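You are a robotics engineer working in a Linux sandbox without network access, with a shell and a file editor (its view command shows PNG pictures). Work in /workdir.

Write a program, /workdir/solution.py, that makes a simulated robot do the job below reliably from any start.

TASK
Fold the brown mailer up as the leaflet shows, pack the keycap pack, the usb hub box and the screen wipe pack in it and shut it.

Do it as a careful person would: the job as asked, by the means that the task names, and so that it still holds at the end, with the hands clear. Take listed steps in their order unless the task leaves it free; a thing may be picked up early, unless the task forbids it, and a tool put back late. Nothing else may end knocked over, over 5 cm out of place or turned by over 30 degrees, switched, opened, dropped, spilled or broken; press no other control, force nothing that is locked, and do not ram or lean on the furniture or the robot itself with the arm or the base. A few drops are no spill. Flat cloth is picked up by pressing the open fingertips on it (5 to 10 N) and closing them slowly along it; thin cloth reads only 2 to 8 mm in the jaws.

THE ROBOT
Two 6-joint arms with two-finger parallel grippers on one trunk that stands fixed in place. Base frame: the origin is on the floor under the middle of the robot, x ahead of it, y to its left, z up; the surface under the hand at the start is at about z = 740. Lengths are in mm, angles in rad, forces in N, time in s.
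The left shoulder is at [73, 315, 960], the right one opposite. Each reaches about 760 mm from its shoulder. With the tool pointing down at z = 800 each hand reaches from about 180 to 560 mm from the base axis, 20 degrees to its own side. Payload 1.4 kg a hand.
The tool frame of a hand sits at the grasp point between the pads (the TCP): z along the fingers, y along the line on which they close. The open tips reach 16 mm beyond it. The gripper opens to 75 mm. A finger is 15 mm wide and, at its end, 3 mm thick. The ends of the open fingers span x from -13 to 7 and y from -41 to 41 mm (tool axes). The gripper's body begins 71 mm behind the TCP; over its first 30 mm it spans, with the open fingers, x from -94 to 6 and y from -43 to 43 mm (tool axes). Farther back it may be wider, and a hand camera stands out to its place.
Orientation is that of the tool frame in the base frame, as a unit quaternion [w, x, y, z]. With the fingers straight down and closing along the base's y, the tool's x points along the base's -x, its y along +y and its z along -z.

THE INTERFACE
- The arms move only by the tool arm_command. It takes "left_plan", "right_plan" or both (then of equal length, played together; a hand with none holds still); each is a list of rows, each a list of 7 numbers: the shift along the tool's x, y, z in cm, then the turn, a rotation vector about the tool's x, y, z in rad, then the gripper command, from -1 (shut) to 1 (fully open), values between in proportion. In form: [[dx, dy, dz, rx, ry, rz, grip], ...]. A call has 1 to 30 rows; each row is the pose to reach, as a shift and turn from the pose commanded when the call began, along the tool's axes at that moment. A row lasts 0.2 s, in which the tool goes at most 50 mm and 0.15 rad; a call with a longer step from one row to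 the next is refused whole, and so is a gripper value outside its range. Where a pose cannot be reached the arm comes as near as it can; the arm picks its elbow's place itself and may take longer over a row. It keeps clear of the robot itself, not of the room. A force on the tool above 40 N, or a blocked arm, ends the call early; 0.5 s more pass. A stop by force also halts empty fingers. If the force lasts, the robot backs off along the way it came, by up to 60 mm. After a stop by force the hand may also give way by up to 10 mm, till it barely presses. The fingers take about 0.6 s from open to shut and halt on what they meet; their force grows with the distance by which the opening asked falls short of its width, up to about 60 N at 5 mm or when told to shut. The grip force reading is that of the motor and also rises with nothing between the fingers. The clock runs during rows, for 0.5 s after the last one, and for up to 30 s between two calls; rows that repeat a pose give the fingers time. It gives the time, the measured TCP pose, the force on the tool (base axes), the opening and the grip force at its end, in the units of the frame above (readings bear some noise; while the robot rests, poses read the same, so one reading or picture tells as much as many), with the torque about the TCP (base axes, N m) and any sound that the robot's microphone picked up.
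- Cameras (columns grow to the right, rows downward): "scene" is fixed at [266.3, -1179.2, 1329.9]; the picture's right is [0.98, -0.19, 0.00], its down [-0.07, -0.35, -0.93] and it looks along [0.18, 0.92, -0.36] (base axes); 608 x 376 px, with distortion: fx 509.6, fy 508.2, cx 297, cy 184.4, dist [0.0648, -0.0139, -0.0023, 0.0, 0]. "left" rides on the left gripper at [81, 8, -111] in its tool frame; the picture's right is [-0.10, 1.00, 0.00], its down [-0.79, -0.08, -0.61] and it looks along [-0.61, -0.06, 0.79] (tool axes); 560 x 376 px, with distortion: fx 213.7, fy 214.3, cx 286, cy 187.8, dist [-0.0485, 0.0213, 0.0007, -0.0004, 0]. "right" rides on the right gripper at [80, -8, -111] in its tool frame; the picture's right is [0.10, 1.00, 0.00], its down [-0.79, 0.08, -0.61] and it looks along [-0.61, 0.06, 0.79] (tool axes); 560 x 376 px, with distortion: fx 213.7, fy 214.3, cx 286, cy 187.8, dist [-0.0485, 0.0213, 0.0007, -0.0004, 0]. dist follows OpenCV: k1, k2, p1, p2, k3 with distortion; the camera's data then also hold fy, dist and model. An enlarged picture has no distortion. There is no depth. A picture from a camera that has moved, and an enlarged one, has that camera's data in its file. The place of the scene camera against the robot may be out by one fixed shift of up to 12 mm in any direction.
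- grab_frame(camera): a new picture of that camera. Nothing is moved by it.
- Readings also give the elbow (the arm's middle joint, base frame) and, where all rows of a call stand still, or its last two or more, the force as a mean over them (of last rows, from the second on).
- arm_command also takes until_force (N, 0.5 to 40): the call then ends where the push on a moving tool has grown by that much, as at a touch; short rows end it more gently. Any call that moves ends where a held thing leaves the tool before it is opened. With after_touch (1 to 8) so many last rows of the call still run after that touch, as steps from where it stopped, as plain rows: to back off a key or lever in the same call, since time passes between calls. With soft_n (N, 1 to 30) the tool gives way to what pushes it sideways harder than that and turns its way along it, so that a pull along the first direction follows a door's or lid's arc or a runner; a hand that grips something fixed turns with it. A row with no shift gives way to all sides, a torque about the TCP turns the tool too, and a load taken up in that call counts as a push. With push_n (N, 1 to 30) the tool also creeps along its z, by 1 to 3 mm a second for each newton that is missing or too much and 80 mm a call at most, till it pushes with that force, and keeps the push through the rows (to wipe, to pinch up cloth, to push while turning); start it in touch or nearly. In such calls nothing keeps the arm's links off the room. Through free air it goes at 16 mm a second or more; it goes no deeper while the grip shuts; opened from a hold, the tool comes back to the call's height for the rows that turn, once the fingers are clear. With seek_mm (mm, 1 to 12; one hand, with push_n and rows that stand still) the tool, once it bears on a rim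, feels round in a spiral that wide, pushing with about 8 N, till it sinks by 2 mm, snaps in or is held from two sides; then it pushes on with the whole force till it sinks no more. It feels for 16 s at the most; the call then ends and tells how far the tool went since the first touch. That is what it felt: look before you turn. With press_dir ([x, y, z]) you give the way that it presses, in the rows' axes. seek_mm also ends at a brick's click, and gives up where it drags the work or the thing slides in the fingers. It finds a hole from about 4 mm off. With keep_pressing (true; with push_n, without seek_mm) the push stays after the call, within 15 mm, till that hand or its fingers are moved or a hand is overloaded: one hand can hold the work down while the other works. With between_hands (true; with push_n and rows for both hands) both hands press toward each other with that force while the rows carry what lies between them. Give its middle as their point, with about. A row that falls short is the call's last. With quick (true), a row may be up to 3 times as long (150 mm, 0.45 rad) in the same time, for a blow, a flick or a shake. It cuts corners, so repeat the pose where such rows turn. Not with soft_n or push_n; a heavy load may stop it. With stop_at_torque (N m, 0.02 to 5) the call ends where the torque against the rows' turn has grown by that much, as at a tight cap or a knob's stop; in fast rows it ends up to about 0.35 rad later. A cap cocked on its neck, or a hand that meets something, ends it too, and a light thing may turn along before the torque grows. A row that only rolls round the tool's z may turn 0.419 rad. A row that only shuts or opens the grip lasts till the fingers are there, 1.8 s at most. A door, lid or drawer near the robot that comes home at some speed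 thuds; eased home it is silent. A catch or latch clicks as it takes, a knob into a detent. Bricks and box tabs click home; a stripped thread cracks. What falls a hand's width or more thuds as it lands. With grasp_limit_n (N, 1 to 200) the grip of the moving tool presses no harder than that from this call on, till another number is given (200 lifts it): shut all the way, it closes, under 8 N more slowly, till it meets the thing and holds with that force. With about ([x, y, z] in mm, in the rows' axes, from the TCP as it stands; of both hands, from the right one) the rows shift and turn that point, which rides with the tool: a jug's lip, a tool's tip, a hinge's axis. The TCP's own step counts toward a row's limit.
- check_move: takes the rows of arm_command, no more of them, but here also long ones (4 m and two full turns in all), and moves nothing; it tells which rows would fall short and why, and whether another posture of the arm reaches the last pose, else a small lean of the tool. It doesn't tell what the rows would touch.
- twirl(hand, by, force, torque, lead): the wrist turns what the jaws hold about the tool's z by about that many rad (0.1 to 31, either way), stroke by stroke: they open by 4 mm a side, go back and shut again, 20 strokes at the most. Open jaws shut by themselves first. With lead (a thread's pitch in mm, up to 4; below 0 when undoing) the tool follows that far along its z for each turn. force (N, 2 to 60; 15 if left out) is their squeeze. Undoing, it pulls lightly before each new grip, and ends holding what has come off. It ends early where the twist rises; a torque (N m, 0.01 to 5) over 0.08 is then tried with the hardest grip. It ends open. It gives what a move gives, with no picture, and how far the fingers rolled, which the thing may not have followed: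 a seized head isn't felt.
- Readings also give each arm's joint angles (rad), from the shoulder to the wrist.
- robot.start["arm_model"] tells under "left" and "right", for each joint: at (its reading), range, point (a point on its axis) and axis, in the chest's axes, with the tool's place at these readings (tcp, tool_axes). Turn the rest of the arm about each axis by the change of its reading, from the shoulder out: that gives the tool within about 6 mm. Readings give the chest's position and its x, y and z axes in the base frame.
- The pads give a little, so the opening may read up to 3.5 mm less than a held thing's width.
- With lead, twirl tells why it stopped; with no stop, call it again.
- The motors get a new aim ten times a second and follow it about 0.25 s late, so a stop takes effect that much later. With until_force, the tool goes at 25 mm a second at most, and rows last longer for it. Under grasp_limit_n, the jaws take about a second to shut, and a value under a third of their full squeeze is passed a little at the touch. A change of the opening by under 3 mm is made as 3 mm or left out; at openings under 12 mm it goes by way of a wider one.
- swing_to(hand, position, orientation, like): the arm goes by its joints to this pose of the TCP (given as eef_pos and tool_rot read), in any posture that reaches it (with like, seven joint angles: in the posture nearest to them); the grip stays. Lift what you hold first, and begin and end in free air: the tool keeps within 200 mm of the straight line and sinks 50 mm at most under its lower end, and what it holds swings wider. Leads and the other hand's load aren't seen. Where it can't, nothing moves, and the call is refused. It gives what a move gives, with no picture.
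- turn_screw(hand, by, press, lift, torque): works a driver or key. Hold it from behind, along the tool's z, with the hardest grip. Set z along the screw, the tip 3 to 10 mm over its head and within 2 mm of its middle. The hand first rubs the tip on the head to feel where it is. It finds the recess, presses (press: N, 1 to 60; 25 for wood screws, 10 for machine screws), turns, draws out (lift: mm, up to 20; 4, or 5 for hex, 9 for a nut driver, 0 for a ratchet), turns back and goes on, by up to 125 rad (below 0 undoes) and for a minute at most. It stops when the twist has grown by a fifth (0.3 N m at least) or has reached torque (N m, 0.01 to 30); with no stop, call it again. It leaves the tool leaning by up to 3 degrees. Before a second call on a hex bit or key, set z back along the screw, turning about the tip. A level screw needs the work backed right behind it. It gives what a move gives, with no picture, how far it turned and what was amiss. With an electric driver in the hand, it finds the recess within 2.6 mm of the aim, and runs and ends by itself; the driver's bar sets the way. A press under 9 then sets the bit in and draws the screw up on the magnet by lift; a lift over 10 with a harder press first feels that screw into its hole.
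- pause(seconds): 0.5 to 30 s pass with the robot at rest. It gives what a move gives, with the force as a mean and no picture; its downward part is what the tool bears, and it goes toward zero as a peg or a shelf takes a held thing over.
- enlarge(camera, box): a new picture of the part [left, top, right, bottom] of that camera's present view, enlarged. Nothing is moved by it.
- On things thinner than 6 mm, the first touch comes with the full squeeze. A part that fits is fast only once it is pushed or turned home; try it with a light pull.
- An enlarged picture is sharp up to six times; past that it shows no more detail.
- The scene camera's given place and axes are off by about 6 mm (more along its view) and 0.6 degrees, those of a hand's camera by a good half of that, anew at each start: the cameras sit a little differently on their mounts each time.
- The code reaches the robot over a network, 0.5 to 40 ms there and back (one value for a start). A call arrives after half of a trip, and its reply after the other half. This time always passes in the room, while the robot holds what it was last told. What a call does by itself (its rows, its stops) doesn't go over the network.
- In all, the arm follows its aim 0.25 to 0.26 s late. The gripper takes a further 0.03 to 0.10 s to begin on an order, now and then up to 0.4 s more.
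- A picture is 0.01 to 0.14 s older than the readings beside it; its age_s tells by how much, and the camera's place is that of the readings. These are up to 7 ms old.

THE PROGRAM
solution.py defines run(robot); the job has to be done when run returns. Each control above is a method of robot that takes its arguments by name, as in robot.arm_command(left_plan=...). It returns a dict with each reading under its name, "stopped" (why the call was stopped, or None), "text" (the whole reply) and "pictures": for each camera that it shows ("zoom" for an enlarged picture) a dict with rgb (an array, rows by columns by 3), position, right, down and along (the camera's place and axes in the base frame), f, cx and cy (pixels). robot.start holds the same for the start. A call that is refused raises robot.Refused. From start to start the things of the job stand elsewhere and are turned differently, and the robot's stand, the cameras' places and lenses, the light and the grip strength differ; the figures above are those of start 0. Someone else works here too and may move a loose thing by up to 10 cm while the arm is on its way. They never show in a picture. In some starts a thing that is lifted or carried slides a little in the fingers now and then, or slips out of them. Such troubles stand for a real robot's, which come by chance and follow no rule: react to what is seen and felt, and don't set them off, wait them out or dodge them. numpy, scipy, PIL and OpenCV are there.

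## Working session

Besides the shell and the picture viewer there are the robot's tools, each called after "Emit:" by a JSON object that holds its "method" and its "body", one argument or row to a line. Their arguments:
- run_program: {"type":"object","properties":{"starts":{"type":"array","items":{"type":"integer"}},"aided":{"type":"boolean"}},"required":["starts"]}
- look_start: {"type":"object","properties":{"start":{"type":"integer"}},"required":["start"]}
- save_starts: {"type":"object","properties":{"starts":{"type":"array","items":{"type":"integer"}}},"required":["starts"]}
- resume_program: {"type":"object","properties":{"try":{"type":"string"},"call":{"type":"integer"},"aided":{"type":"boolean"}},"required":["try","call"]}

Start 0 reads:
t: 0.0
left_eef_pos: [202.0, 520.9, 981.0]
left_tool_rot: [-0.007, -0.006, 1.0, 0.003]
left_contact_force: [-0.2, -0.2, 0.4]
left_wrist_torque: [0.03, 0.0, -0.01]
left_width: 75.1
left_finger_force: 0.0
left_joint angles: [-0.864, 0.07, 0.0, 1.752, 1.325, 1.585, -0.852]
left_elbow: [85.1, 328.9, 1223.1]
right_eef_pos: [272.0, -43.1, 986.7]
right_tool_rot: [0.01, -0.008, 1.0, -0.003]
right_contact_force: [-1.1, -0.8, -1.0]
right_wrist_torque: [0.0, -0.02, 0.02]
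right_width: 75.1
right_finger_force: 0.0
right_joint angles: [0.798, 0.346, 0.0, 1.389, 1.398, 1.592, 0.782]
right_elbow: [136.0, -222.0, 1208.1]
chest position: [0.1, -0.0, 960.0]
chest axes: [[1.0, 0.0, 0.0], [0.0, 1.0, 0.0], [0.0, 0.0, 1.0]]
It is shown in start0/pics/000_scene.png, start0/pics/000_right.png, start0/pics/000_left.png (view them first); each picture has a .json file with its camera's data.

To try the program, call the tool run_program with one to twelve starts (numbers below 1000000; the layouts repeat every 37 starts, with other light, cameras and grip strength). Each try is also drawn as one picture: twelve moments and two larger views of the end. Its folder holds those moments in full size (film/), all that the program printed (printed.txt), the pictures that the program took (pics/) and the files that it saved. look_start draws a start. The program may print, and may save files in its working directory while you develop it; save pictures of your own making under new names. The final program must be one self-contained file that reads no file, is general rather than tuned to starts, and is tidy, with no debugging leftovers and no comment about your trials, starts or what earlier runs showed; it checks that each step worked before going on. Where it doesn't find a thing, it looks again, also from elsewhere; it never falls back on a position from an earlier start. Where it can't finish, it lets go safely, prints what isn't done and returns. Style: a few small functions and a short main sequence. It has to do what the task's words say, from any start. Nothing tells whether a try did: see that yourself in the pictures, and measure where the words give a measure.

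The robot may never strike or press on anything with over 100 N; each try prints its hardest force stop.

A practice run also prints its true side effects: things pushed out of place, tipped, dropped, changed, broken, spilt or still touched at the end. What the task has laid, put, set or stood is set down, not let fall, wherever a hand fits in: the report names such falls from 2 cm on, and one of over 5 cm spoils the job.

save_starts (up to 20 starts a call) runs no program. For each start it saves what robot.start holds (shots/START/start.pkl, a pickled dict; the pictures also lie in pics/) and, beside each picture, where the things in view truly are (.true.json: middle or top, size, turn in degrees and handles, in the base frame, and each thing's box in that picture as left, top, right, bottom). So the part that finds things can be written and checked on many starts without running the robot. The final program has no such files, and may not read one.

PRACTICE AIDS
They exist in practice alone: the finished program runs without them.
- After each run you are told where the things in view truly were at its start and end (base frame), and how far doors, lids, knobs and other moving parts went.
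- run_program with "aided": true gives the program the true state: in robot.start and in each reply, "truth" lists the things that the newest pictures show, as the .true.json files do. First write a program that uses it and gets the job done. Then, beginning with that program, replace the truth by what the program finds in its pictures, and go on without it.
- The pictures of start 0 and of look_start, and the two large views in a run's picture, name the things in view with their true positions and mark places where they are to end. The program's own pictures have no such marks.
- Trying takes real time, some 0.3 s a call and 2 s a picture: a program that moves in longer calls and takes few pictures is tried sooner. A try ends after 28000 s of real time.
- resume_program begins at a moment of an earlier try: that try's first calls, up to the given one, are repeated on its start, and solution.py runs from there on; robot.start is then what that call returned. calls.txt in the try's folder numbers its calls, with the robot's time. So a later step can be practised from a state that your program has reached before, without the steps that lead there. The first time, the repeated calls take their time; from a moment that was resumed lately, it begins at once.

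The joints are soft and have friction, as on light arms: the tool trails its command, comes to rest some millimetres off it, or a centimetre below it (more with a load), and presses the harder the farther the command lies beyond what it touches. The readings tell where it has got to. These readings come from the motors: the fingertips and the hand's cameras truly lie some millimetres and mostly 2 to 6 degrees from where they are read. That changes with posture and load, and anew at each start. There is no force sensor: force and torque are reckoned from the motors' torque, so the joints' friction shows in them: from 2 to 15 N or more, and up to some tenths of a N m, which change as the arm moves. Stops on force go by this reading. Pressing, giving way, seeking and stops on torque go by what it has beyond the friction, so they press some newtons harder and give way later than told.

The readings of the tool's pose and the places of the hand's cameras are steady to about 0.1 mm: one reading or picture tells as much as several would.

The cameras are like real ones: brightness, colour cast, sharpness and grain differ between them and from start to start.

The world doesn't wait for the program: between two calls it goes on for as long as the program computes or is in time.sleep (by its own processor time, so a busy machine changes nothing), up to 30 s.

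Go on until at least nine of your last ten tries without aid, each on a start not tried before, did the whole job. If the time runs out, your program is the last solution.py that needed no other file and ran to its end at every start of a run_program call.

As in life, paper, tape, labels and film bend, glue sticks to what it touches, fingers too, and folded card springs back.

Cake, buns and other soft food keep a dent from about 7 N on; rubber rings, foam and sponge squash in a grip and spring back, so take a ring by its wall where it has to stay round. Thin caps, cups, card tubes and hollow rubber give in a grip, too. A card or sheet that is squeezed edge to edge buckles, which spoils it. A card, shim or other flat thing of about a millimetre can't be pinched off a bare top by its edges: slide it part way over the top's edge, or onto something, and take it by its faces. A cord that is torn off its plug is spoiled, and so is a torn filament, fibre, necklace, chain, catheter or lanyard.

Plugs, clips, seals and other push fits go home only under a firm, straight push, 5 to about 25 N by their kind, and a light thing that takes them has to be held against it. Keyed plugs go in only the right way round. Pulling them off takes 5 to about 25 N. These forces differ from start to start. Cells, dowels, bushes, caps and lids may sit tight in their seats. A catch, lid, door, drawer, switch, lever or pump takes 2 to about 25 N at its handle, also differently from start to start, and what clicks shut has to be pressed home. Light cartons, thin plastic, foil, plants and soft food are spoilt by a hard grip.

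```bash
cd /workdir && ls -laR . | head -50 && cat start0/pics/*.json && nproc && free -g
```

```text
.:
total 16
drwxr-xr-x  4 agent agent 4096 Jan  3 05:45 .
drwxr-xr-x 22 root  root  4096 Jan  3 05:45 ..
drwxr-xr-x  2 agent agent 4096 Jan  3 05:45 pics
drwxr-xr-x  3 agent agent 4096 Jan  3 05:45 start0

./pics:
total 8
drwxr-xr-x 2 agent agent 4096 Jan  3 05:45 .
drwxr-xr-x 4 agent agent 4096 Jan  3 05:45 ..

./start0:
total 12
drwxr-xr-x 3 agent agent 4096 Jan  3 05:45 .
drwxr-xr-x 4 agent agent 4096 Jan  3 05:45 ..
drwxr-xr-x 2 agent agent 4096 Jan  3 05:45 pics

./start0/pics:
total 904
drwxr-xr-x 2 agent agent   4096 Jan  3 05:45 .
drwxr-xr-x 3 agent agent   4096 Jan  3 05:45 ..
-rw-r--r-- 1 agent agent    271 Jan  1  1970 000_left.json
-rw-r--r-- 1 agent agent 303703 Jan  1  1970 000_left.png
-rw-r--r-- 1 agent agent    276 Jan  1  1970 000_right.json
-rw-r--r-- 1 agent agent 300694 Jan  1  1970 000_right.png
-rw-r--r-- 1 agent agent    273 Jan  1  1970 000_scene.json
-rw-r--r-- 1 agent agent 293066 Jan  1  1970 000_scene.png
{"position": [122.9, 528.7, 1092.1], "right": [0.086, 0.9963, 0.0019], "down": [0.7968, -0.07, 0.6001], "along": [0.598, -0.0501, -0.7999], "f": 213.7, "cx": 286.0, "cy": 187.8, "fy": 214.3, "dist": [-0.0485, 0.0213, 0.0007, -0.0004, 0], "model": "radial", "age_s": 0.03}{"position": [189.3, -51.7, 1095.7], "right": [-0.1132, 0.9935, -0.0107], "down": [0.7737, 0.0949, 0.6265], "along": [0.6234, 0.0626, -0.7794], "f": 213.7, "cx": 286.0, "cy": 187.8, "fy": 214.3, "dist": [-0.0485, 0.0213, 0.0007, -0.0004, 0], "model": "radial", "age_s": 0.023}{"position": [266.3, -1179.2, 1329.9], "right": [0.981, -0.1941, 0.0], "down": [-0.0697, -0.3524, -0.9333], "along": [0.1811, 0.9155, -0.3592], "f": 509.6, "cx": 297.0, "cy": 184.4, "fy": 508.2, "dist":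 [0.0648, -0.0139, -0.0023, 0.0, 0], "model": "radial", "age_s": 0.067}2
               total        used        free      shared  buff/cache   available
Mem:               3           0           3           0           0           3
Swap:              0           0           0
```

View /workdir/start0/pics/000_scene.png

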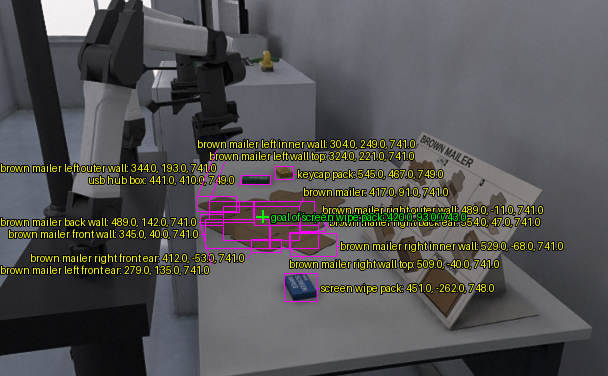

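View /workdir/start0/pics/000_right.png

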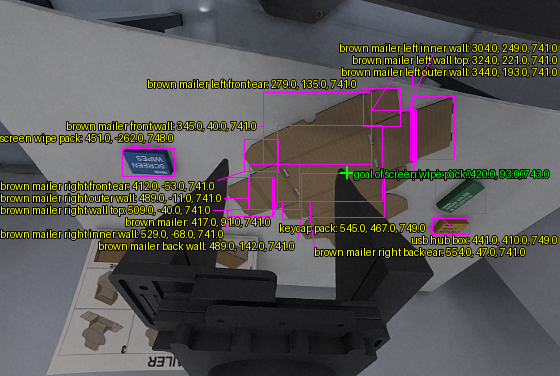

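View /workdir/start0/pics/000_left.png

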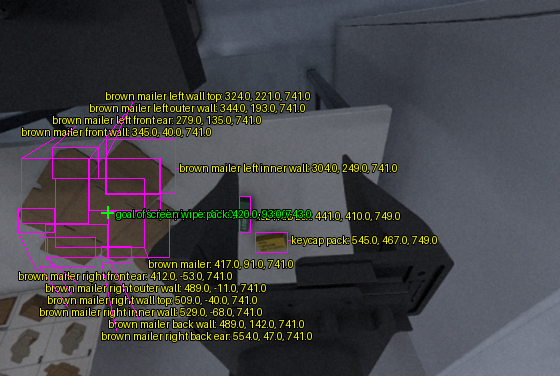

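Emit:
{"method": "save_starts", "body": {
  "starts": [0,1,2,3,4,5,6,7,8,9,10,11,12,13,14,15,16,17,18,19]
}}

```text
shots/0: start.pkl, pics/000_scene.true.json, pics/000_right.true.json, pics/000_left.true.json
shots/1: start.pkl, pics/000_scene.true.json, pics/000_right.true.json, pics/000_left.true.json
shots/2: start.pkl, pics/000_scene.true.json, pics/000_right.true.json, pics/000_left.true.json
shots/3: start.pkl, pics/000_scene.true.json, pics/000_right.true.json, pics/000_left.true.json
shots/4: start.pkl, pics/000_scene.true.json, pics/000_right.true.json, pics/000_left.true.json
shots/5: start.pkl, pics/000_scene.true.json, pics/000_right.true.json, pics/000_left.true.json
shots/6: start.pkl, pics/000_scene.true.json, pics/000_right.true.json, pics/000_left.true.json
shots/7: start.pkl, pics/000_scene.true.json, pics/000_right.true.json, pics/000_left.true.json
shots/8: start.pkl, pics/000_scene.true.json, pics/000_right.true.json, pics/000_left.true.json
shots/9: start.pkl, pics/000_scene.true.json, pics/000_right.true.json, pics/000_left.true.json
shots/10: start.pkl, pics/000_scene.true.json, pics/000_right.true.json, pics/000_left.true.json
shots/11: start.pkl, pics/000_scene.true.json, pics/000_right.true.json, pics/000_left.true.json
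shots/12: start.pkl, pics/000_scene.true.json, pics/000_right.true.json, pics/000_left.true.json
shots/13: start.pkl, pics/000_scene.true.json, pics/000_right.true.json, pics/000_left.true.json
shots/14: start.pkl, pics/000_scene.true.json, pics/000_right.true.json, pics/000_left.true.json
shots/15: start.pkl, pics/000_scene.true.json, pics/000_right.true.json, pics/000_left.true.json
shots/16: start.pkl, pics/000_scene.true.json, pics/000_right.true.json, pics/000_left.true.json
shots/17: start.pkl, pics/000_scene.true.json, pics/000_right.true.json, pics/000_left.true.json
shots/18: start.pkl, pics/000_scene.true.json, pics/000_right.true.json, pics/000_left.true.json
shots/19: start.pkl, pics/000_scene.true.json, pics/000_right.true.json, pics/000_left.true.json
```

Emit:
{"method": "save_starts", "body": {
  "starts": [20,21,22,23,24,25,26,27,28,29,30,31,32,33,34,35,36]
}}

```text
shots/20: start.pkl, pics/000_scene.true.json, pics/000_right.true.json, pics/000_left.true.json
shots/21: start.pkl, pics/000_scene.true.json, pics/000_right.true.json, pics/000_left.true.json
shots/22: start.pkl, pics/000_scene.true.json, pics/000_right.true.json, pics/000_left.true.json
shots/23: start.pkl, pics/000_scene.true.json, pics/000_right.true.json, pics/000_left.true.json
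shots/24: start.pkl, pics/000_scene.true.json, pics/000_right.true.json, pics/000_left.true.json
shots/25: start.pkl, pics/000_scene.true.json, pics/000_right.true.json, pics/000_left.true.json
shots/26: start.pkl, pics/000_scene.true.json, pics/000_right.true.json, pics/000_left.true.json
shots/27: start.pkl, pics/000_scene.true.json, pics/000_right.true.json, pics/000_left.true.json
shots/28: start.pkl, pics/000_scene.true.json, pics/000_right.true.json, pics/000_left.true.json
shots/29: start.pkl, pics/000_scene.true.json, pics/000_right.true.json, pics/000_left.true.json
shots/30: start.pkl, pics/000_scene.true.json, pics/000_right.true.json, pics/000_left.true.json
shots/31: start.pkl, pics/000_scene.true.json, pics/000_right.true.json, pics/000_left.true.json
shots/32: start.pkl, pics/000_scene.true.json, pics/000_right.true.json, pics/000_left.true.json
shots/33: start.pkl, pics/000_scene.true.json, pics/000_right.true.json, pics/000_left.true.json
shots/34: start.pkl, pics/000_scene.true.json, pics/000_right.true.json, pics/000_left.true.json
shots/35: start.pkl, pics/000_scene.true.json, pics/000_right.true.json, pics/000_left.true.json
shots/36: start.pkl, pics/000_scene.true.json, pics/000_right.true.json, pics/000_left.true.json
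```

```bash
cd /workdir && ls shots/0 shots/0/pics && cat shots/0/pics/000_scene.true.json && python3 -c "
import pickle
d=pickle.load(open('shots/0/start.pkl','rb'))
for k,v in d.items():
    if k!='pictures': print(k,':',v)
for k,v in d['pictures'].items():
    print(k,{a:(b if a!='rgb' else b.shape) for a,b in v.items()})
"; python3 -V; pip list 2>/dev/null
```

```text
shots/0:
pics
start.pkl

shots/0/pics:
000_left.json
000_left.png
000_left.true.json
000_right.json
000_right.png
000_right.true.json
000_scene.json
000_scene.png
000_scene.true.json
{"time_s": 0.0, "things": [{"name": "brown mailer", "centre": [417.0, 91.0, 741.0], "size": [186.0, 113.0, 3.0], "yaw": -55.0, "tilt": 0, "foot_top_z": [740.0, 743.0], "box": [223, 206, 299, 240]}, {"name": "keycap pack", "centre": [545.0, 467.0, 749.0], "size": [70.0, 45.0, 18.0], "yaw": 97.0, "tilt": 0, "foot_top_z": [740.0, 758.0], "box": [275, 166, 293, 179]}, {"name": "brown mailer inside", "top": [420.0, 93.0, 743.0], "size": [142.0, 86.0], "yaw": -55.0}, {"name": "usb hub box", "centre": [441.0, 410.0, 749.0], "size": [90.0, 40.0, 18.0], "yaw": 167.0, "tilt": 0, "foot_top_z": [740.0, 758.0], "box": [241, 175, 270, 184]}, {"name": "screen wipe pack", "centre": [451.0, -262.0, 748.0], "size": [75.0, 50.0, 16.0], "yaw": -85.0, "tilt": 0, "foot_top_z": [740.0, 756.0], "box": [284, 273, 317, 301]}, {"name": "brown mailer front wall", "centre": [345.0, 40.0, 741.0], "moves": "turns", "axis": [-0.58, 0.82, 0.0], "pivot": [370.0, 58.0, 741.0], "now": 0.0, "shut_open": [90.0, 0.0], "box": [205, 219, 269, 248]}, {"name": "brown mailer right front ear", "centre": [412.0, -53.0, 741.0], "handles": [[427.0, -67.0, 741.0]], "moves": "turns", "axis": [-0.82, -0.58, 0.0], "pivot": [396.0, -34.0, 741.0], "now": -0.0, "shut_open": [90.0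, 0.0], "box": [251, 239, 281, 252]}, {"name": "brown mailer left front ear", "centre": [279.0, 135.0, 741.0], "handles": [[271.0, 153.0, 741.0]], "moves": "turns", "axis": [0.82, 0.58, 0.0], "pivot": [292.0, 113.0, 741.0], "now": -0.0, "shut_open": [90.0, 0.0], "box": [200, 214, 223, 225]}, {"name": "brown mailer right outer wall", "centre": [489.0, -11.0, 741.0], "moves": "turns", "axis": [-0.82, -0.58, 0.0], "pivot": [470.0, 15.0, 741.0], "now": -0.0, "shut_open": [90.0, 0.0], "box": [270, 225, 318, 248]}, {"name": "brown mailer left outer wall", "centre": [344.0, 193.0, 741.0], "moves": "turns", "axis": [0.82, 0.58, 0.0], "pivot": [363.0, 167.0, 741.0], "now": -0.0, "shut_open": [90.0, 0.0], "box": [209, 201, 253, 219]}, {"name": "brown mailer right wall top", "centre": [509.0, -40.0, 741.0], "moves": "turns", "axis": [-0.82, -0.58, 0.0], "pivot": [507.0, -37.0, 741.0], "now": 0.0, "shut_open": [90.0, 0.0], "box": [289, 232, 318, 248]}, {"name": "brown mailer left wall top", "centre": [324.0, 221.0, 741.0], "moves": "turns", "axis": [0.82, 0.58, 0.0], "pivot": [326.0, 218.0, 741.0], "now": 0.0, "shut_open": [90.0, 0.0], "box": [209, 201, 239, 212]}, {"name": "brown mailer right inner wall", "centre": [529.0, -68.0, 741.0], "handles": [[542.0, -87.0, 741.0]], "moves": "turns", "axis": [-0.82, -0.58, 0.0], "pivot": [511.0, -42.0, 741.0], "now": 0.0, "shut_open": [90.0, 0.0], "box": [290, 233, 336, 256]}, {"name": "brown mailer back wall", "centre": [489.0, 142.0, 741.0], "moves": "turns", "axis": [0.58, -0.82, 0.0], "pivot": [463.0, 123.0, 741.0], "now": -0.0, "shut_open": [90.0, 0.0], "box": [254, 201, 314, 225]}, {"name": "brown mailer left inner wall", "centre": [304.0, 249.0, 741.0], "handles": [[291.0, 268.0, 741.0]], "moves": "turns", "axis": [0.82, 0.58, 0.0], "pivot":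 [322.0, 224.0, 741.0], "now": 0.0, "shut_open": [90.0, 0.0], "box": [197, 196, 236, 211]}, {"name": "brown mailer right back ear", "centre": [554.0, 47.0, 741.0], "handles": [[562.0, 29.0, 741.0]], "moves": "turns", "axis": [-0.82, -0.58, 0.0], "pivot": [541.0, 69.0, 741.0], "now": 0.0, "shut_open": [90.0, 0.0], "box": [300, 218, 325, 231]}]}stopped : None
text : t: 0.0
left_eef_pos: [202.0, 520.9, 981.0]
left_tool_rot: [-0.007, -0.006, 1.0, 0.003]
left_contact_force: [-0.2, -0.2, 0.4]
left_wrist_torque: [0.03, 0.0, -0.01]
left_width: 75.1
left_finger_force: 0.0
left_joint angles: [-0.864, 0.07, 0.0, 1.752, 1.325, 1.585, -0.852]
left_elbow: [85.1, 328.9, 1223.1]
right_eef_pos: [272.0, -43.1, 986.7]
right_tool_rot: [0.01, -0.008, 1.0, -0.003]
right_contact_force: [-1.1, -0.8, -1.0]
right_wrist_torque: [0.0, -0.02, 0.02]
right_width: 75.1
right_finger_force: 0.0
right_joint angles: [0.798, 0.346, 0.0, 1.389, 1.398, 1.592, 0.782]
right_elbow: [136.0, -222.0, 1208.1]
chest position: [0.1, -0.0, 960.0]
chest axes: [[1.0, 0.0, 0.0], [0.0, 1.0, 0.0], [0.0, 0.0, 1.0]]
t : 0.0
left_eef_pos : [202.0, 520.9, 981.0]
left_tool_rot : [-0.007, -0.006, 1.0, 0.003]
left_contact_force : [-0.2, -0.2, 0.4]
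left_wrist_torque : [0.03, 0.0, -0.01]
left_width : 75.1
left_finger_force : 0.0
left_joint angles : [-0.864, 0.07, 0.0, 1.752, 1.325, 1.585, -0.852]
left_elbow : [85.1, 328.9, 1223.1]
right_eef_pos : [272.0, -43.1, 986.7]
right_tool_rot : [0.01, -0.008, 1.0, -0.003]
right_contact_force : [-1.1, -0.8, -1.0]
right_wrist_torque : [0.0, -0.02, 0.02]
right_width : 75.1
right_finger_force : 0.0
right_joint angles : [0.798, 0.346, 0.0, 1.389, 1.398, 1.592, 0.782]
right_elbow : [136.0, -222.0, 1208.1]
chest position : [0.1, -0.0, 960.0]
chest axes : [[1.0, 0.0, 0.0], [0.0, 1.0, 0.0], [0.0, 0.0, 1.0]]
arm_model : {'left': {'at': [-0.86411, 0.06929, 0.0, 1.75318, 1.32436, 1.58389, -0.85259], 'range': [[-2.58309, 3.01942], [-1.53589, 2.05949], [0.0, 0.0], [0.03491, 3.05433], [-1.53589, 1.53589], [0.03491, 3.10669], [-2.05949, 2.05949]], 'point': [[60.0, 300.0, -40.9], [73.0, 315.2, 0.0], [73.0, 315.2, 0.0], [84.9, 329.1, 263.4], [248.6, 520.9, 260.5], [274.0, 550.7, 186.3], [247.9, 520.8, 151.2]], 'axis': [[0.0, 0.0, -1.0], [-0.7605, 0.6493, 0.0], [0.0, 0.0, 0.0], [-0.7605, 0.6493, 0.0], [-0.7605, 0.6493, 0.0], [0.6493, 0.7605, -0.0052], [0.0133, -0.0046, 0.9999]], 'slides': [False, False, False, False, False, False, False], 'tcp': [202.2, 520.9, 20.8], 'tool_axes': [[-0.9998, -0.0116, 0.0133], [-0.0115, 0.9999, 0.0047], [-0.0133, 0.0046, -0.9999]]}, 'right': {'at': [0.79744, 0.34505, 0.0, 1.38928, 1.39766, 1.59104, 0.78138], 'range': [[-2.58309, 3.01942], [-1.53589, 2.05949], [0.0, 0.0], [0.03491, 3.05433], [-1.53589, 1.53589], [0.03491, 3.10669], [-2.05949, 2.05949]], 'point': [[60.0, -300.0, -40.9], [74.0, -285.7, 0.0], [74.0, -285.7, 0.0], [136.3, -221.8, 248.4], [312.0, -41.8, 267.7], [340.1, -13.0, 194.1], [313.3, -41.6, 158.4]], 'axis': [[0.0, 0.0, 1.0], [-0.7156, 0.6985, 0.0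], [0.0, 0.0, 0.0], [-0.7156, 0.6985, 0.0], [-0.7156, 0.6985, 0.0], [-0.6985, -0.7156, -0.0095], [0.0211, -0.0073, -0.9998]], 'slides': [False, False, False, False, False, False, False], 'tcp': [272.0, -43.2, 26.6], 'tool_axes': [[-0.9997, -0.0161, -0.0209], [-0.0159, 0.9998, -0.0076], [0.0211, -0.0073, -0.9998]]}}
scene {'position': array([  266.3, -1179.2,  1329.9]), 'right': array([ 0.981 , -0.1941,  0.    ]), 'down': array([-0.0697, -0.3524, -0.9333]), 'along': array([ 0.1811,  0.9155, -0.3592]), 'f': 509.6, 'cx': 297.0, 'cy': 184.4, 'fy': 508.2, 'dist': array([ 0.0648, -0.0139, -0.0023,  0.    ,  0.    ]), 'model': 'radial', 'age_s': 0.067, 'rgb': (376, 608, 3)}
right {'position': array([ 189.3,  -51.7, 1095.7]), 'right': array([-0.1132,  0.9935, -0.0107]), 'down': array([0.7737, 0.0949, 0.6265]), 'along': array([ 0.6234,  0.0626, -0.7794]), 'f': 213.7, 'cx': 286.0, 'cy': 187.8, 'fy': 214.3, 'dist': array([-0.0485,  0.0213,  0.0007, -0.0004,  0.    ]), 'model': 'radial', 'age_s': 0.023, 'rgb': (376, 560, 3)}
left {'position': array([ 122.9,  528.7, 1092.1]), 'right': array([0.086 , 0.9963, 0.0019]), 'down': array([ 0.7968, -0.07  ,  0.6001]), 'along': array([ 0.598 , -0.0501, -0.7999]), 'f': 213.7, 'cx': 286.0, 'cy': 187.8, 'fy': 214.3, 'dist': array([-0.0485,  0.0213,  0.0007, -0.0004,  0.    ]), 'model': 'radial', 'age_s': 0.03, 'rgb': (376, 560, 3)}
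Python 3.13.15
```

```bash
cd /workdir && cat > summ.py <<'E'
import json,pickle,numpy as np
from PIL import Image
for s in range(37):
    T={}
    for c in ['scene','left','right']:
        for t in json.load(open(f'shots/{s}/pics/000_{c}.true.json'))['things']:
            T[t['name']]=t
    d=pickle.load(open(f'shots/{s}/start.pkl','rb'))
    print(s,'L',d['left_eef_pos'],'R',d['right_eef_pos'],'cam',d['pictures']['scene']['position'], d['chest position'])
    for n,t in T.items():
        if 'moves' not in t:
            print('    ',n,t.get('centre',t.get('top')),t.get('size'),t.get('yaw'))
    if s==0:
        for n,t in T.items():
            if 'moves' in t: print(n,{k:v for k,v in t.items() if k not in('name','box')})
E
python3 summ.py; python3 -c "
import numpy,scipy,cv2,PIL;print(numpy.__version__,scipy.__version__,cv2.__version__,PIL.__version__)
import importlib
for m in ['mujoco','matplotlib','torch','sklearn','skimage','numba']:
    try: importlib.import_module(m);print(m,'ok')
    except Exception as e: print(m,'no')
"; which gcc g++ cc
```

```text
0 L [202.0, 520.9, 981.0] R [272.0, -43.1, 986.7] cam [  266.3 -1179.2  1329.9] [0.1, -0.0, 960.0]
     brown mailer [417.0, 91.0, 741.0] [186.0, 113.0, 3.0] -55.0
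     keycap pack [545.0, 467.0, 749.0] [70.0, 45.0, 18.0] 97.0
     brown mailer inside [420.0, 93.0, 743.0] [142.0, 86.0] -55.0
     usb hub box [441.0, 410.0, 749.0] [90.0, 40.0, 18.0] 167.0
     screen wipe pack [451.0, -262.0, 748.0] [75.0, 50.0, 16.0] -85.0
brown mailer front wall {'centre': [345.0, 40.0, 741.0], 'moves': 'turns', 'axis': [-0.58, 0.82, 0.0], 'pivot': [370.0, 58.0, 741.0], 'now': 0.0, 'shut_open': [90.0, 0.0]}
brown mailer right front ear {'centre': [412.0, -53.0, 741.0], 'handles': [[427.0, -67.0, 741.0]], 'moves': 'turns', 'axis': [-0.82, -0.58, 0.0], 'pivot': [396.0, -34.0, 741.0], 'now': -0.0, 'shut_open': [90.0, 0.0]}
brown mailer left front ear {'centre': [279.0, 135.0, 741.0], 'handles': [[271.0, 153.0, 741.0]], 'moves': 'turns', 'axis': [0.82, 0.58, 0.0], 'pivot': [292.0, 113.0, 741.0], 'now': -0.0, 'shut_open': [90.0, 0.0]}
brown mailer right outer wall {'centre': [489.0, -11.0, 741.0], 'moves': 'turns', 'axis': [-0.82, -0.58, 0.0], 'pivot': [470.0, 15.0, 741.0], 'now': -0.0, 'shut_open': [90.0, 0.0]}
brown mailer left outer wall {'centre': [344.0, 193.0, 741.0], 'moves': 'turns', 'axis': [0.82, 0.58, 0.0], 'pivot': [363.0, 167.0, 741.0], 'now': -0.0, 'shut_open': [90.0, 0.0]}
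brown mailer right wall top {'centre': [509.0, -40.0, 741.0], 'moves': 'turns', 'axis': [-0.82, -0.58, 0.0], 'pivot': [507.0, -37.0, 741.0], 'now': 0.0, 'shut_open': [90.0, 0.0]}
brown mailer left wall top {'centre': [324.0, 221.0, 741.0], 'moves': 'turns', 'axis': [0.82, 0.58, 0.0], 'pivot': [326.0, 218.0, 741.0], 'now': 0.0, 'shut_open': [90.0, 0.0]}
brown mailer right inner wall {'centre': [529.0, -68.0, 741.0], 'handles': [[542.0, -87.0, 741.0]], 'moves': 'turns', 'axis': [-0.82, -0.58, 0.0], 'pivot': [511.0, -42.0, 741.0], 'now': 0.0, 'shut_open': [90.0, 0.0]}
brown mailer back wall {'centre': [489.0, 142.0, 741.0], 'moves': 'turns', 'axis': [0.58, -0.82, 0.0], 'pivot': [463.0, 123.0, 741.0], 'now': -0.0, 'shut_open': [90.0, 0.0]}
brown mailer left inner wall {'centre': [304.0, 249.0, 741.0], 'handles': [[291.0, 268.0, 741.0]], 'moves': 'turns', 'axis': [0.82, 0.58, 0.0], 'pivot': [322.0, 224.0, 741.0], 'now': 0.0, 'shut_open': [90.0, 0.0]}
brown mailer right back ear {'centre': [554.0, 47.0, 741.0], 'handles': [[562.0, 29.0, 741.0]], 'moves': 'turns', 'axis': [-0.82, -0.58, 0.0], 'pivot': [541.0, 69.0, 741.0], 'now': 0.0, 'shut_open': [90.0, 0.0]}
1 L [280.9, 188.2, 1007.9] R [271.6, -24.8, 949.7] cam [ 435.6  892.3 1234.3] [-0.2, 0.0, 960.1]
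     brown mailer [352.0, 75.0, 741.0] [186.0, 113.0, 3.0] -113.0
     keycap pack [330.0, 350.0, 749.0] [70.0, 45.0, 18.0] 110.0
     brown mailer inside [356.0, 73.0, 743.0] [142.0, 86.0] -113.0
     usb hub box [564.0, 232.0, 749.0] [90.0, 40.0, 18.0] -51.0
     screen wipe pack [311.0, -206.0, 748.0] [75.0, 50.0, 16.0] -58.0
2 L [259.8, 86.3, 1003.7] R [289.4, -164.9, 981.1] cam [ 166.1 -982.  1258.9] [-0.0, -0.0, 959.9]
     brown mailer [394.0, -67.0, 741.0] [186.0, 113.0, 3.0] -90.0
     keycap pack [548.0, 165.0, 749.0] [70.0, 45.0, 18.0] 105.0
     brown mailer inside [398.0, -67.0, 743.0] [142.0, 86.0] -90.0
     usb hub box [361.0, 228.0, 749.0] [90.0, 40.0, 18.0] -171.0
     screen wipe pack [433.0, -435.0, 748.0] [75.0, 50.0, 16.0] 17.0
3 L [357.9, 169.1, 949.6] R [295.1, -159.4, 991.6] cam [ -28.3 -935.3 1270.5] [0.0, -0.2, 960.0]
     brown mailer [285.0, -14.0, 741.0] [186.0, 113.0, 3.0] -98.0
     keycap pack [581.0, 126.0, 749.0] [70.0, 45.0, 18.0] 141.0
     brown mailer inside [289.0, -15.0, 743.0] [142.0, 86.0] -98.0
     usb hub box [545.0, 299.0, 749.0] [90.0, 40.0, 18.0] -90.0
     screen wipe pack [439.0, -396.0, 748.0] [75.0, 50.0, 16.0] -138.0
4 L [301.0, 314.6, 985.1] R [272.6, -41.4, 988.8] cam [  -15.9 -1116.2  1367. ] [0.1, 0.1, 960.1]
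     brown mailer [369.0, 91.0, 741.0] [186.0, 113.0, 3.0] -113.0
     keycap pack [344.0, 385.0, 749.0] [70.0, 45.0, 18.0] -81.0
     brown mailer inside [372.0, 90.0, 743.0] [142.0, 86.0] -113.0
     usb hub box [434.0, 449.0, 749.0] [90.0, 40.0, 18.0] -98.0
     screen wipe pack [433.0, -243.0, 748.0] [75.0, 50.0, 16.0] -10.0
5 L [305.2, 252.9, 948.5] R [268.6, -57.6, 1005.8] cam [ 465.3 -962.5 1104.8] [0.1, -0.1, 959.8]
     brown mailer [318.0, 34.0, 741.0] [186.0, 113.0, 3.0] -76.0
     keycap pack [299.0, 450.0, 749.0] [70.0, 45.0, 18.0] 86.0
     brown mailer inside [322.0, 35.0, 743.0] [142.0, 86.0] -76.0
     usb hub box [481.0, 305.0, 749.0] [90.0, 40.0, 18.0] -106.0
     screen wipe pack [330.0, -261.0, 748.0] [75.0, 50.0, 16.0] -169.0
6 L [252.5, 305.8, 948.2] R [272.3, -16.4, 949.9] cam [ 168.7 -842.1 1153.1] [0.1, 0.2, 959.9]
     brown mailer [407.0, 160.0, 741.0] [186.0, 113.0, 3.0] -91.0
     keycap pack [463.0, 480.0, 749.0] [70.0, 45.0, 18.0] 34.0
     brown mailer inside [411.0, 160.0, 743.0] [142.0, 86.0] -91.0
     usb hub box [563.0, 423.0, 749.0] [90.0, 40.0, 18.0] -76.0
     screen wipe pack [529.0, -239.0, 748.0] [75.0, 50.0, 16.0] -3.0
7 L [180.0, 522.9, 1017.6] R [268.7, 4.3, 951.4] cam [ 273.4 -836.  1169. ] [-0.2, -0.1, 960.0]
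     brown mailer [435.0, 86.0, 741.0] [186.0, 113.0, 3.0] -71.0
     keycap pack [426.0, 543.0, 749.0] [70.0, 45.0, 18.0] 11.0
     brown mailer inside [439.0, 87.0, 743.0] [142.0, 86.0] -71.0
     usb hub box [528.0, 454.0, 749.0] [90.0, 40.0, 18.0] 16.0
     screen wipe pack [348.0, -188.0, 748.0] [75.0, 50.0, 16.0] 2.0
8 L [286.0, 174.6, 994.9] R [270.3, -24.6, 949.8] cam [ 231.1 -958.  1172. ] [0.1, -0.1, 959.9]
     brown mailer [329.0, 48.0, 741.0] [186.0, 113.0, 3.0] -79.0
     keycap pack [270.0, 400.0, 749.0] [70.0, 45.0, 18.0] -84.0
     brown mailer inside [333.0, 49.0, 743.0] [142.0, 86.0] -79.0
     usb hub box [512.0, 308.0, 749.0] [90.0, 40.0, 18.0] 122.0
     screen wipe pack [261.0, -370.0, 748.0] [75.0, 50.0, 16.0] -110.0
9 L [272.9, 32.7, 978.7] R [307.1, -254.4, 1022.5] cam [ 208.7  689.4 1251.3] [0.0, -0.1, 959.9]
     brown mailer [347.0, -132.0, 741.0] [186.0, 113.0, 3.0] -69.0
     keycap pack [342.0, 213.0, 749.0] [70.0, 45.0, 18.0] -80.0
     brown mailer inside [351.0, -130.0, 743.0] [142.0, 86.0] -69.0
     usb hub box [554.0, 131.0, 749.0] [90.0, 40.0, 18.0] 38.0
     screen wipe pack [299.0, -442.0, 748.0] [75.0, 50.0, 16.0] 63.0
10 L [298.5, 146.4, 969.2] R [316.8, -99.1, 949.9] cam [ 183.9  894.4 1254.4] [0.1, 0.0, 960.2]
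     brown mailer [384.0, -7.0, 741.0] [186.0, 113.0, 3.0] -64.0
     keycap pack [316.0, 349.0, 749.0] [70.0, 45.0, 18.0] -91.0
     brown mailer inside [387.0, -5.0, 743.0] [142.0, 86.0] -64.0
     usb hub box [592.0, 289.0, 749.0] [90.0, 40.0, 18.0] -4.0
     screen wipe pack [345.0, -249.0, 748.0] [75.0, 50.0, 16.0] -147.0
11 L [290.6, 270.0, 949.2] R [270.4, -22.6, 950.7] cam [  336.7 -1314.2  1214.4] [0.0, 0.0, 960.0]
     brown mailer [367.0, 120.0, 741.0] [186.0, 113.0, 3.0] -116.0
     keycap pack [573.0, 384.0, 749.0] [70.0, 45.0, 18.0] 118.0
     brown mailer inside [370.0, 119.0, 743.0] [142.0, 86.0] -116.0
     usb hub box [390.0, 382.0, 749.0] [90.0, 40.0, 18.0] 26.0
     screen wipe pack [540.0, -187.0, 748.0] [75.0, 50.0, 16.0] 28.0
12 L [326.8, 224.8, 999.6] R [264.6, -69.5, 999.8] cam [ 163.4  -90.3 1868.7] [-0.0, 0.0, 960.1]
     brown mailer [264.0, 27.0, 741.0] [186.0, 113.0, 3.0] -89.0
     keycap pack [340.0, 427.0, 749.0] [70.0, 45.0, 18.0] -26.0
     brown mailer inside [268.0, 27.0, 743.0] [142.0, 86.0] -89.0
     usb hub box [489.0, 207.0, 749.0] [90.0, 40.0, 18.0] -4.0
     screen wipe pack [330.0, -285.0, 748.0] [75.0, 50.0, 16.0] 158.0
13 L [278.5, 372.7, 1016.6] R [264.0, 50.0, 951.7] cam [   97.4 -1228.5  1307.7] [0.2, -0.0, 960.0]
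     brown mailer [252.0, 142.0, 741.0] [186.0, 113.0, 3.0] -108.0
     keycap pack [276.0, 456.0, 749.0] [70.0, 45.0, 18.0] 101.0
     brown mailer inside [256.0, 141.0, 743.0] [142.0, 86.0] -108.0
     usb hub box [453.0, 468.0, 749.0] [90.0, 40.0, 18.0] 100.0
     screen wipe pack [282.0, -236.0, 748.0] [75.0, 50.0, 16.0] -68.0
14 L [252.5, 474.8, 1011.1] R [317.0, -106.7, 949.3] cam [-107.8 -895.4 1162.5] [-0.0, 0.0, 959.9]
     brown mailer [391.0, -1.0, 741.0] [186.0, 113.0, 3.0] -85.0
     keycap pack [450.0, 319.0, 749.0] [70.0, 45.0, 18.0] -15.0
     brown mailer inside [395.0, -1.0, 743.0] [142.0, 86.0] -85.0
     usb hub box [552.0, 203.0, 749.0] [90.0, 40.0, 18.0] -135.0
     screen wipe pack [459.0, -332.0, 748.0] [75.0, 50.0, 16.0] -82.0
15 L [346.9, 399.9, 949.0] R [269.1, 46.6, 951.3] cam [ 337.6 -885.9 1065.1] [0.1, 0.1, 960.2]
     brown mailer [367.0, 189.0, 741.0] [186.0, 113.0, 3.0] -102.0
     keycap pack [327.0, 544.0, 749.0] [70.0, 45.0, 18.0] -23.0
     brown mailer inside [371.0, 188.0, 743.0] [142.0, 86.0] -102.0
     usb hub box [267.0, 378.0, 749.0] [90.0, 40.0, 18.0] -6.0
     screen wipe pack [357.0, -328.0, 748.0] [75.0, 50.0, 16.0] 71.0
16 L [346.4, 253.4, 949.2] R [324.7, -77.5, 951.3] cam [   44.6 -1222.5  1304.6] [0.0, -0.1, 960.0]
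     brown mailer [339.0, 23.0, 741.0] [186.0, 113.0, 3.0] -122.0
     keycap pack [425.0, 435.0, 749.0] [70.0, 45.0, 18.0] 73.0
     brown mailer inside [343.0, 20.0, 743.0] [142.0, 86.0] -122.0
     usb hub box [249.0, 349.0, 749.0] [90.0, 40.0, 18.0] -95.0
     screen wipe pack [273.0, -367.0, 748.0] [75.0, 50.0, 16.0] 82.0
17 L [274.0, 21.5, 952.2] R [366.7, -294.3, 949.7] cam [ 186.8  763.2 1129.4] [0.0, -0.0, 960.0]
     brown mailer [300.0, -132.0, 741.0] [186.0, 113.0, 3.0] -70.0
     keycap pack [249.0, 213.0, 749.0] [70.0, 45.0, 18.0] 20.0
     brown mailer inside [304.0, -131.0, 743.0] [142.0, 86.0] -70.0
     usb hub box [436.0, 147.0, 749.0] [90.0, 40.0, 18.0] 71.0
     screen wipe pack [332.0, -454.0, 748.0] [75.0, 50.0, 16.0] 136.0
18 L [252.9, 298.1, 1000.4] R [270.3, 23.5, 974.7] cam [ 196.5 -865.7 1269.3] [0.2, 0.0, 960.1]
     brown mailer [319.0, 189.0, 741.0] [186.0, 113.0, 3.0] -122.0
     keycap pack [248.0, 448.0, 749.0] [70.0, 45.0, 18.0] -40.0
     brown mailer inside [322.0, 187.0, 743.0] [142.0, 86.0] -122.0
     usb hub box [339.0, 442.0, 749.0] [90.0, 40.0, 18.0] -83.0
     screen wipe pack [420.0, -283.0, 748.0] [75.0, 50.0, 16.0] -122.0
19 L [275.0, 284.0, 948.1] R [269.2, -3.5, 951.0] cam [   67.7 -1241.3  1241. ] [-0.0, 0.1, 960.0]
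     brown mailer [456.0, 152.0, 741.0] [186.0, 113.0, 3.0] -70.0
     keycap pack [347.0, 487.0, 749.0] [70.0, 45.0, 18.0] -76.0
     brown mailer inside [460.0, 153.0, 743.0] [142.0, 86.0] -70.0
     usb hub box [501.0, 441.0, 749.0] [90.0, 40.0, 18.0] -42.0
     screen wipe pack [380.0, -176.0, 748.0] [75.0, 50.0, 16.0] 103.0
20 L [294.2, 166.5, 997.6] R [270.3, -53.2, 949.7] cam [ 170.9  866.7 1134.3] [-0.1, -0.1, 960.0]
     brown mailer [407.0, 30.0, 741.0] [186.0, 113.0, 3.0] -112.0
     keycap pack [674.0, 283.0, 749.0] [70.0, 45.0, 18.0] 84.0
     brown mailer inside [411.0, 28.0, 743.0] [142.0, 86.0] -112.0
     usb hub box [539.0, 389.0, 749.0] [90.0, 40.0, 18.0] 108.0
     screen wipe pack [472.0, -356.0, 748.0] [75.0, 50.0, 16.0] 135.0
21 L [348.0, 184.7, 948.9] R [310.3, -116.1, 991.3] cam [  -25.8 -1259.2  1293.7] [-0.2, -0.1, 960.0]
     brown mailer [394.0, -56.0, 741.0] [186.0, 113.0, 3.0] -103.0
     keycap pack [418.0, 252.0, 749.0] [70.0, 45.0, 18.0] -151.0
     brown mailer inside [398.0, -57.0, 743.0] [142.0, 86.0] -103.0
     usb hub box [517.0, 360.0, 749.0] [90.0, 40.0, 18.0] -142.0
     screen wipe pack [378.0, -433.0, 748.0] [75.0, 50.0, 16.0] 152.0
22 L [360.5, 164.9, 950.2] R [315.0, -103.8, 949.8] cam [  50.1 -869.6 1150.7] [-0.1, -0.1, 960.0]
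     brown mailer [364.0, -45.0, 741.0] [186.0, 113.0, 3.0] -126.0
     keycap pack [312.0, 177.0, 749.0] [70.0, 45.0, 18.0] 174.0
     brown mailer inside [367.0, -47.0, 743.0] [142.0, 86.0] -126.0
     usb hub box [451.0, 283.0, 749.0] [90.0, 40.0, 18.0] -73.0
     screen wipe pack [393.0, -349.0, 748.0] [75.0, 50.0, 16.0] -38.0
23 L [285.3, 179.8, 999.2] R [266.8, -28.9, 950.8] cam [ 130.2 -997.8 1156.4] [-0.0, -0.2, 959.9]
     brown mailer [244.0, 30.0, 741.0] [186.0, 113.0, 3.0] -92.0
     keycap pack [443.0, 276.0, 749.0] [70.0, 45.0, 18.0] 10.0
     brown mailer inside [248.0, 30.0, 743.0] [142.0, 86.0] -92.0
     usb hub box [230.0, 393.0, 749.0] [90.0, 40.0, 18.0] 49.0
     screen wipe pack [319.0, -311.0, 748.0] [75.0, 50.0, 16.0] 65.0
24 L [278.4, 275.5, 968.1] R [271.8, -32.7, 951.7] cam [  89.6 1307.6 1449.7] [0.0, 0.1, 960.0]
     brown mailer [408.0, 74.0, 741.0] [186.0, 113.0, 3.0] -57.0
     keycap pack [245.0, 457.0, 749.0] [70.0, 45.0, 18.0] -69.0
     brown mailer inside [412.0, 76.0, 743.0] [142.0, 86.0] -57.0
     usb hub box [414.0, 381.0, 749.0] [90.0, 40.0, 18.0] 176.0
     screen wipe pack [265.0, -221.0, 748.0] [75.0, 50.0, 16.0] -48.0
25 L [262.5, 66.1, 1010.1] R [345.4, -199.0, 948.8] cam [  411.1 -1065.9  1076.4] [-0.1, -0.1, 959.8]
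     brown mailer [339.0, -49.0, 741.0] [186.0, 113.0, 3.0] -118.0
     keycap pack [276.0, 275.0, 749.0] [70.0, 45.0, 18.0] 6.0
     brown mailer inside [343.0, -51.0, 743.0] [142.0, 86.0] -118.0
     usb hub box [533.0, 168.0, 749.0] [90.0, 40.0, 18.0] -134.0
     screen wipe pack [351.0, -462.0, 748.0] [75.0, 50.0, 16.0] 9.0
26 L [220.9, 608.5, 950.5] R [270.0, 14.9, 951.0] cam [ -52.7  879.  1304.6] [-0.1, -0.1, 960.1]
     brown mailer [299.0, 115.0, 741.0] [186.0, 113.0, 3.0] -92.0
     keycap pack [310.0, 457.0, 749.0] [70.0, 45.0, 18.0] 155.0
     brown mailer inside [303.0, 115.0, 743.0] [142.0, 86.0] -92.0
     usb hub box [478.0, 419.0, 749.0] [90.0, 40.0, 18.0] 125.0
     screen wipe pack [400.0, -356.0, 748.0] [75.0, 50.0, 16.0] 120.0
27 L [212.2, 515.5, 1002.1] R [270.7, -53.8, 985.7] cam [ -22.3 -656.5 1095.6] [0.0, 0.1, 960.1]
     brown mailer [443.0, 89.0, 741.0] [186.0, 113.0, 3.0] -72.0
     keycap pack [496.0, 443.0, 749.0] [70.0, 45.0, 18.0] 73.0
     brown mailer inside [447.0, 90.0, 743.0] [142.0, 86.0] -72.0
     usb hub box [599.0, 349.0, 749.0] [90.0, 40.0, 18.0] 87.0
     screen wipe pack [429.0, -260.0, 748.0] [75.0, 50.0, 16.0] 69.0
28 L [340.4, 201.5, 949.5] R [265.4, -62.2, 998.0] cam [ 170.4 -940.  1223.6] [-0.2, -0.1, 960.1]
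     brown mailer [452.0, 23.0, 741.0] [186.0, 113.0, 3.0] -83.0
     keycap pack [581.0, 314.0, 749.0] [70.0, 45.0, 18.0] 97.0
     brown mailer inside [456.0, 24.0, 743.0] [142.0, 86.0] -83.0
     usb hub box [397.0, 313.0, 749.0] [90.0, 40.0, 18.0] -120.0
     screen wipe pack [483.0, -351.0, 748.0] [75.0, 50.0, 16.0] 161.0
29 L [322.1, 528.1, 950.1] R [304.3, -133.8, 978.6] cam [ -28.  -757.1 1294.2] [-0.0, -0.1, 960.0]
     brown mailer [474.0, -75.0, 741.0] [186.0, 113.0, 3.0] -52.0
     keycap pack [514.0, 391.0, 749.0] [70.0, 45.0, 18.0] 54.0
     brown mailer inside [477.0, -73.0, 743.0] [142.0, 86.0] -52.0
     usb hub box [442.0, 264.0, 749.0] [90.0, 40.0, 18.0] 109.0
     screen wipe pack [421.0, -374.0, 748.0] [75.0, 50.0, 16.0] 60.0
     headphones [400.0, 800.0, 1037.0] [165.0, 183.0, 73.0] 80.0
30 L [321.9, 81.7, 950.5] R [297.3, -151.1, 1007.4] cam [  -96.3 -1256.   1276. ] [0.1, 0.1, 960.2]
     brown mailer [451.0, -116.0, 741.0] [186.0, 113.0, 3.0] -68.0
     keycap pack [369.0, 294.0, 749.0] [70.0, 45.0, 18.0] 120.0
     brown mailer inside [454.0, -115.0, 743.0] [142.0, 86.0] -68.0
     usb hub box [550.0, 187.0, 749.0] [90.0, 40.0, 18.0] 81.0
     screen wipe pack [390.0, -384.0, 748.0] [75.0, 50.0, 16.0] -22.0
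31 L [350.9, 238.4, 998.7] R [323.6, -69.7, 950.6] cam [  90.   847.6 1157.4] [0.2, -0.1, 960.0]
     brown mailer [413.0, 28.0, 741.0] [186.0, 113.0, 3.0] -104.0
     keycap pack [355.0, 322.0, 749.0] [70.0, 45.0, 18.0] -61.0
     brown mailer inside [417.0, 27.0, 743.0] [142.0, 86.0] -104.0
     usb hub box [489.0, 380.0, 749.0] [90.0, 40.0, 18.0] -112.0
     screen wipe pack [314.0, -271.0, 748.0] [75.0, 50.0, 16.0] 34.0
32 L [304.0, 148.5, 992.4] R [358.4, -162.1, 950.1] cam [  378.4 -1480.8  1115.8] [0.0, 0.1, 960.0]
     brown mailer [426.0, -71.0, 741.0] [186.0, 113.0, 3.0] -68.0
     keycap pack [303.0, 219.0, 749.0] [70.0, 45.0, 18.0] -98.0
     brown mailer inside [429.0, -70.0, 743.0] [142.0, 86.0] -68.0
     usb hub box [566.0, 328.0, 749.0] [90.0, 40.0, 18.0] 76.0
     screen wipe pack [400.0, -458.0, 748.0] [75.0, 50.0, 16.0] -153.0
33 L [349.5, 330.7, 951.2] R [269.1, -4.5, 953.0] cam [  51.5  909.3 1205.5] [-0.0, 0.2, 960.1]
     brown mailer [302.0, 63.0, 741.0] [186.0, 113.0, 3.0] -104.0
     keycap pack [471.0, 281.0, 749.0] [70.0, 45.0, 18.0] -146.0
     brown mailer inside [305.0, 62.0, 743.0] [142.0, 86.0] -104.0
     usb hub box [298.0, 453.0, 749.0] [90.0, 40.0, 18.0] -16.0
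     screen wipe pack [274.0, -289.0, 748.0] [75.0, 50.0, 16.0] 171.0
34 L [337.1, 209.5, 949.5] R [268.0, -65.7, 985.8] cam [ 414.9 -914.4 1095. ] [0.0, -0.1, 959.9]
     brown mailer [484.0, 17.0, 741.0] [186.0, 113.0, 3.0] -62.0
     keycap pack [434.0, 484.0, 749.0] [70.0, 45.0, 18.0] -12.0
     brown mailer inside [488.0, 19.0, 743.0] [142.0, 86.0] -62.0
     usb hub box [556.0, 374.0, 749.0] [90.0, 40.0, 18.0] -171.0
     screen wipe pack [499.0, -349.0, 748.0] [75.0, 50.0, 16.0] -117.0
35 L [317.8, 537.9, 951.3] R [307.5, -125.0, 950.3] cam [  100.3 -1281.2  1148.8] [-0.1, -0.1, 960.1]
     brown mailer [470.0, -18.0, 741.0] [186.0, 113.0, 3.0] -83.0
     keycap pack [504.0, 336.0, 749.0] [70.0, 45.0, 18.0] -79.0
     brown mailer inside [474.0, -18.0, 743.0] [142.0, 86.0] -83.0
     usb hub box [655.0, 256.0, 749.0] [90.0, 40.0, 18.0] 149.0
     screen wipe pack [420.0, -410.0, 748.0] [75.0, 50.0, 16.0] 85.0
     headphones [350.0, 850.0, 1037.0] [165.0, 183.0, 73.0] 80.0
36 L [333.0, 219.8, 949.6] R [321.6, -75.8, 949.7] cam [  40.7 -891.8 1142.1] [0.1, 0.1, 960.0]
     brown mailer [399.0, 17.0, 741.0] [186.0, 113.0, 3.0] -81.0
     keycap pack [319.0, 364.0, 749.0] [70.0, 45.0, 18.0] -158.0
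     brown mailer inside [403.0, 17.0, 743.0] [142.0, 86.0] -81.0
     usb hub box [352.0, 497.0, 749.0] [90.0, 40.0, 18.0] -47.0
     screen wipe pack [378.0, -368.0, 748.0] [75.0, 50.0, 16.0] -28.0
2.3.5 1.16.1 4.12.0 12.3.0
mujoco ok
matplotlib no
torch no
sklearn no
skimage no
numba nowhich: no gcc in (/usr/local/sbin:/usr/local/bin:/usr/sbin:/usr/bin:/sbin:/bin)
which: no g++ in (/usr/local/sbin:/usr/local/bin:/usr/sbin:/usr/bin:/sbin:/bin)
which: no cc in (/usr/local/sbin:/usr/local/bin:/usr/sbin:/usr/bin:/sbin:/bin)
```

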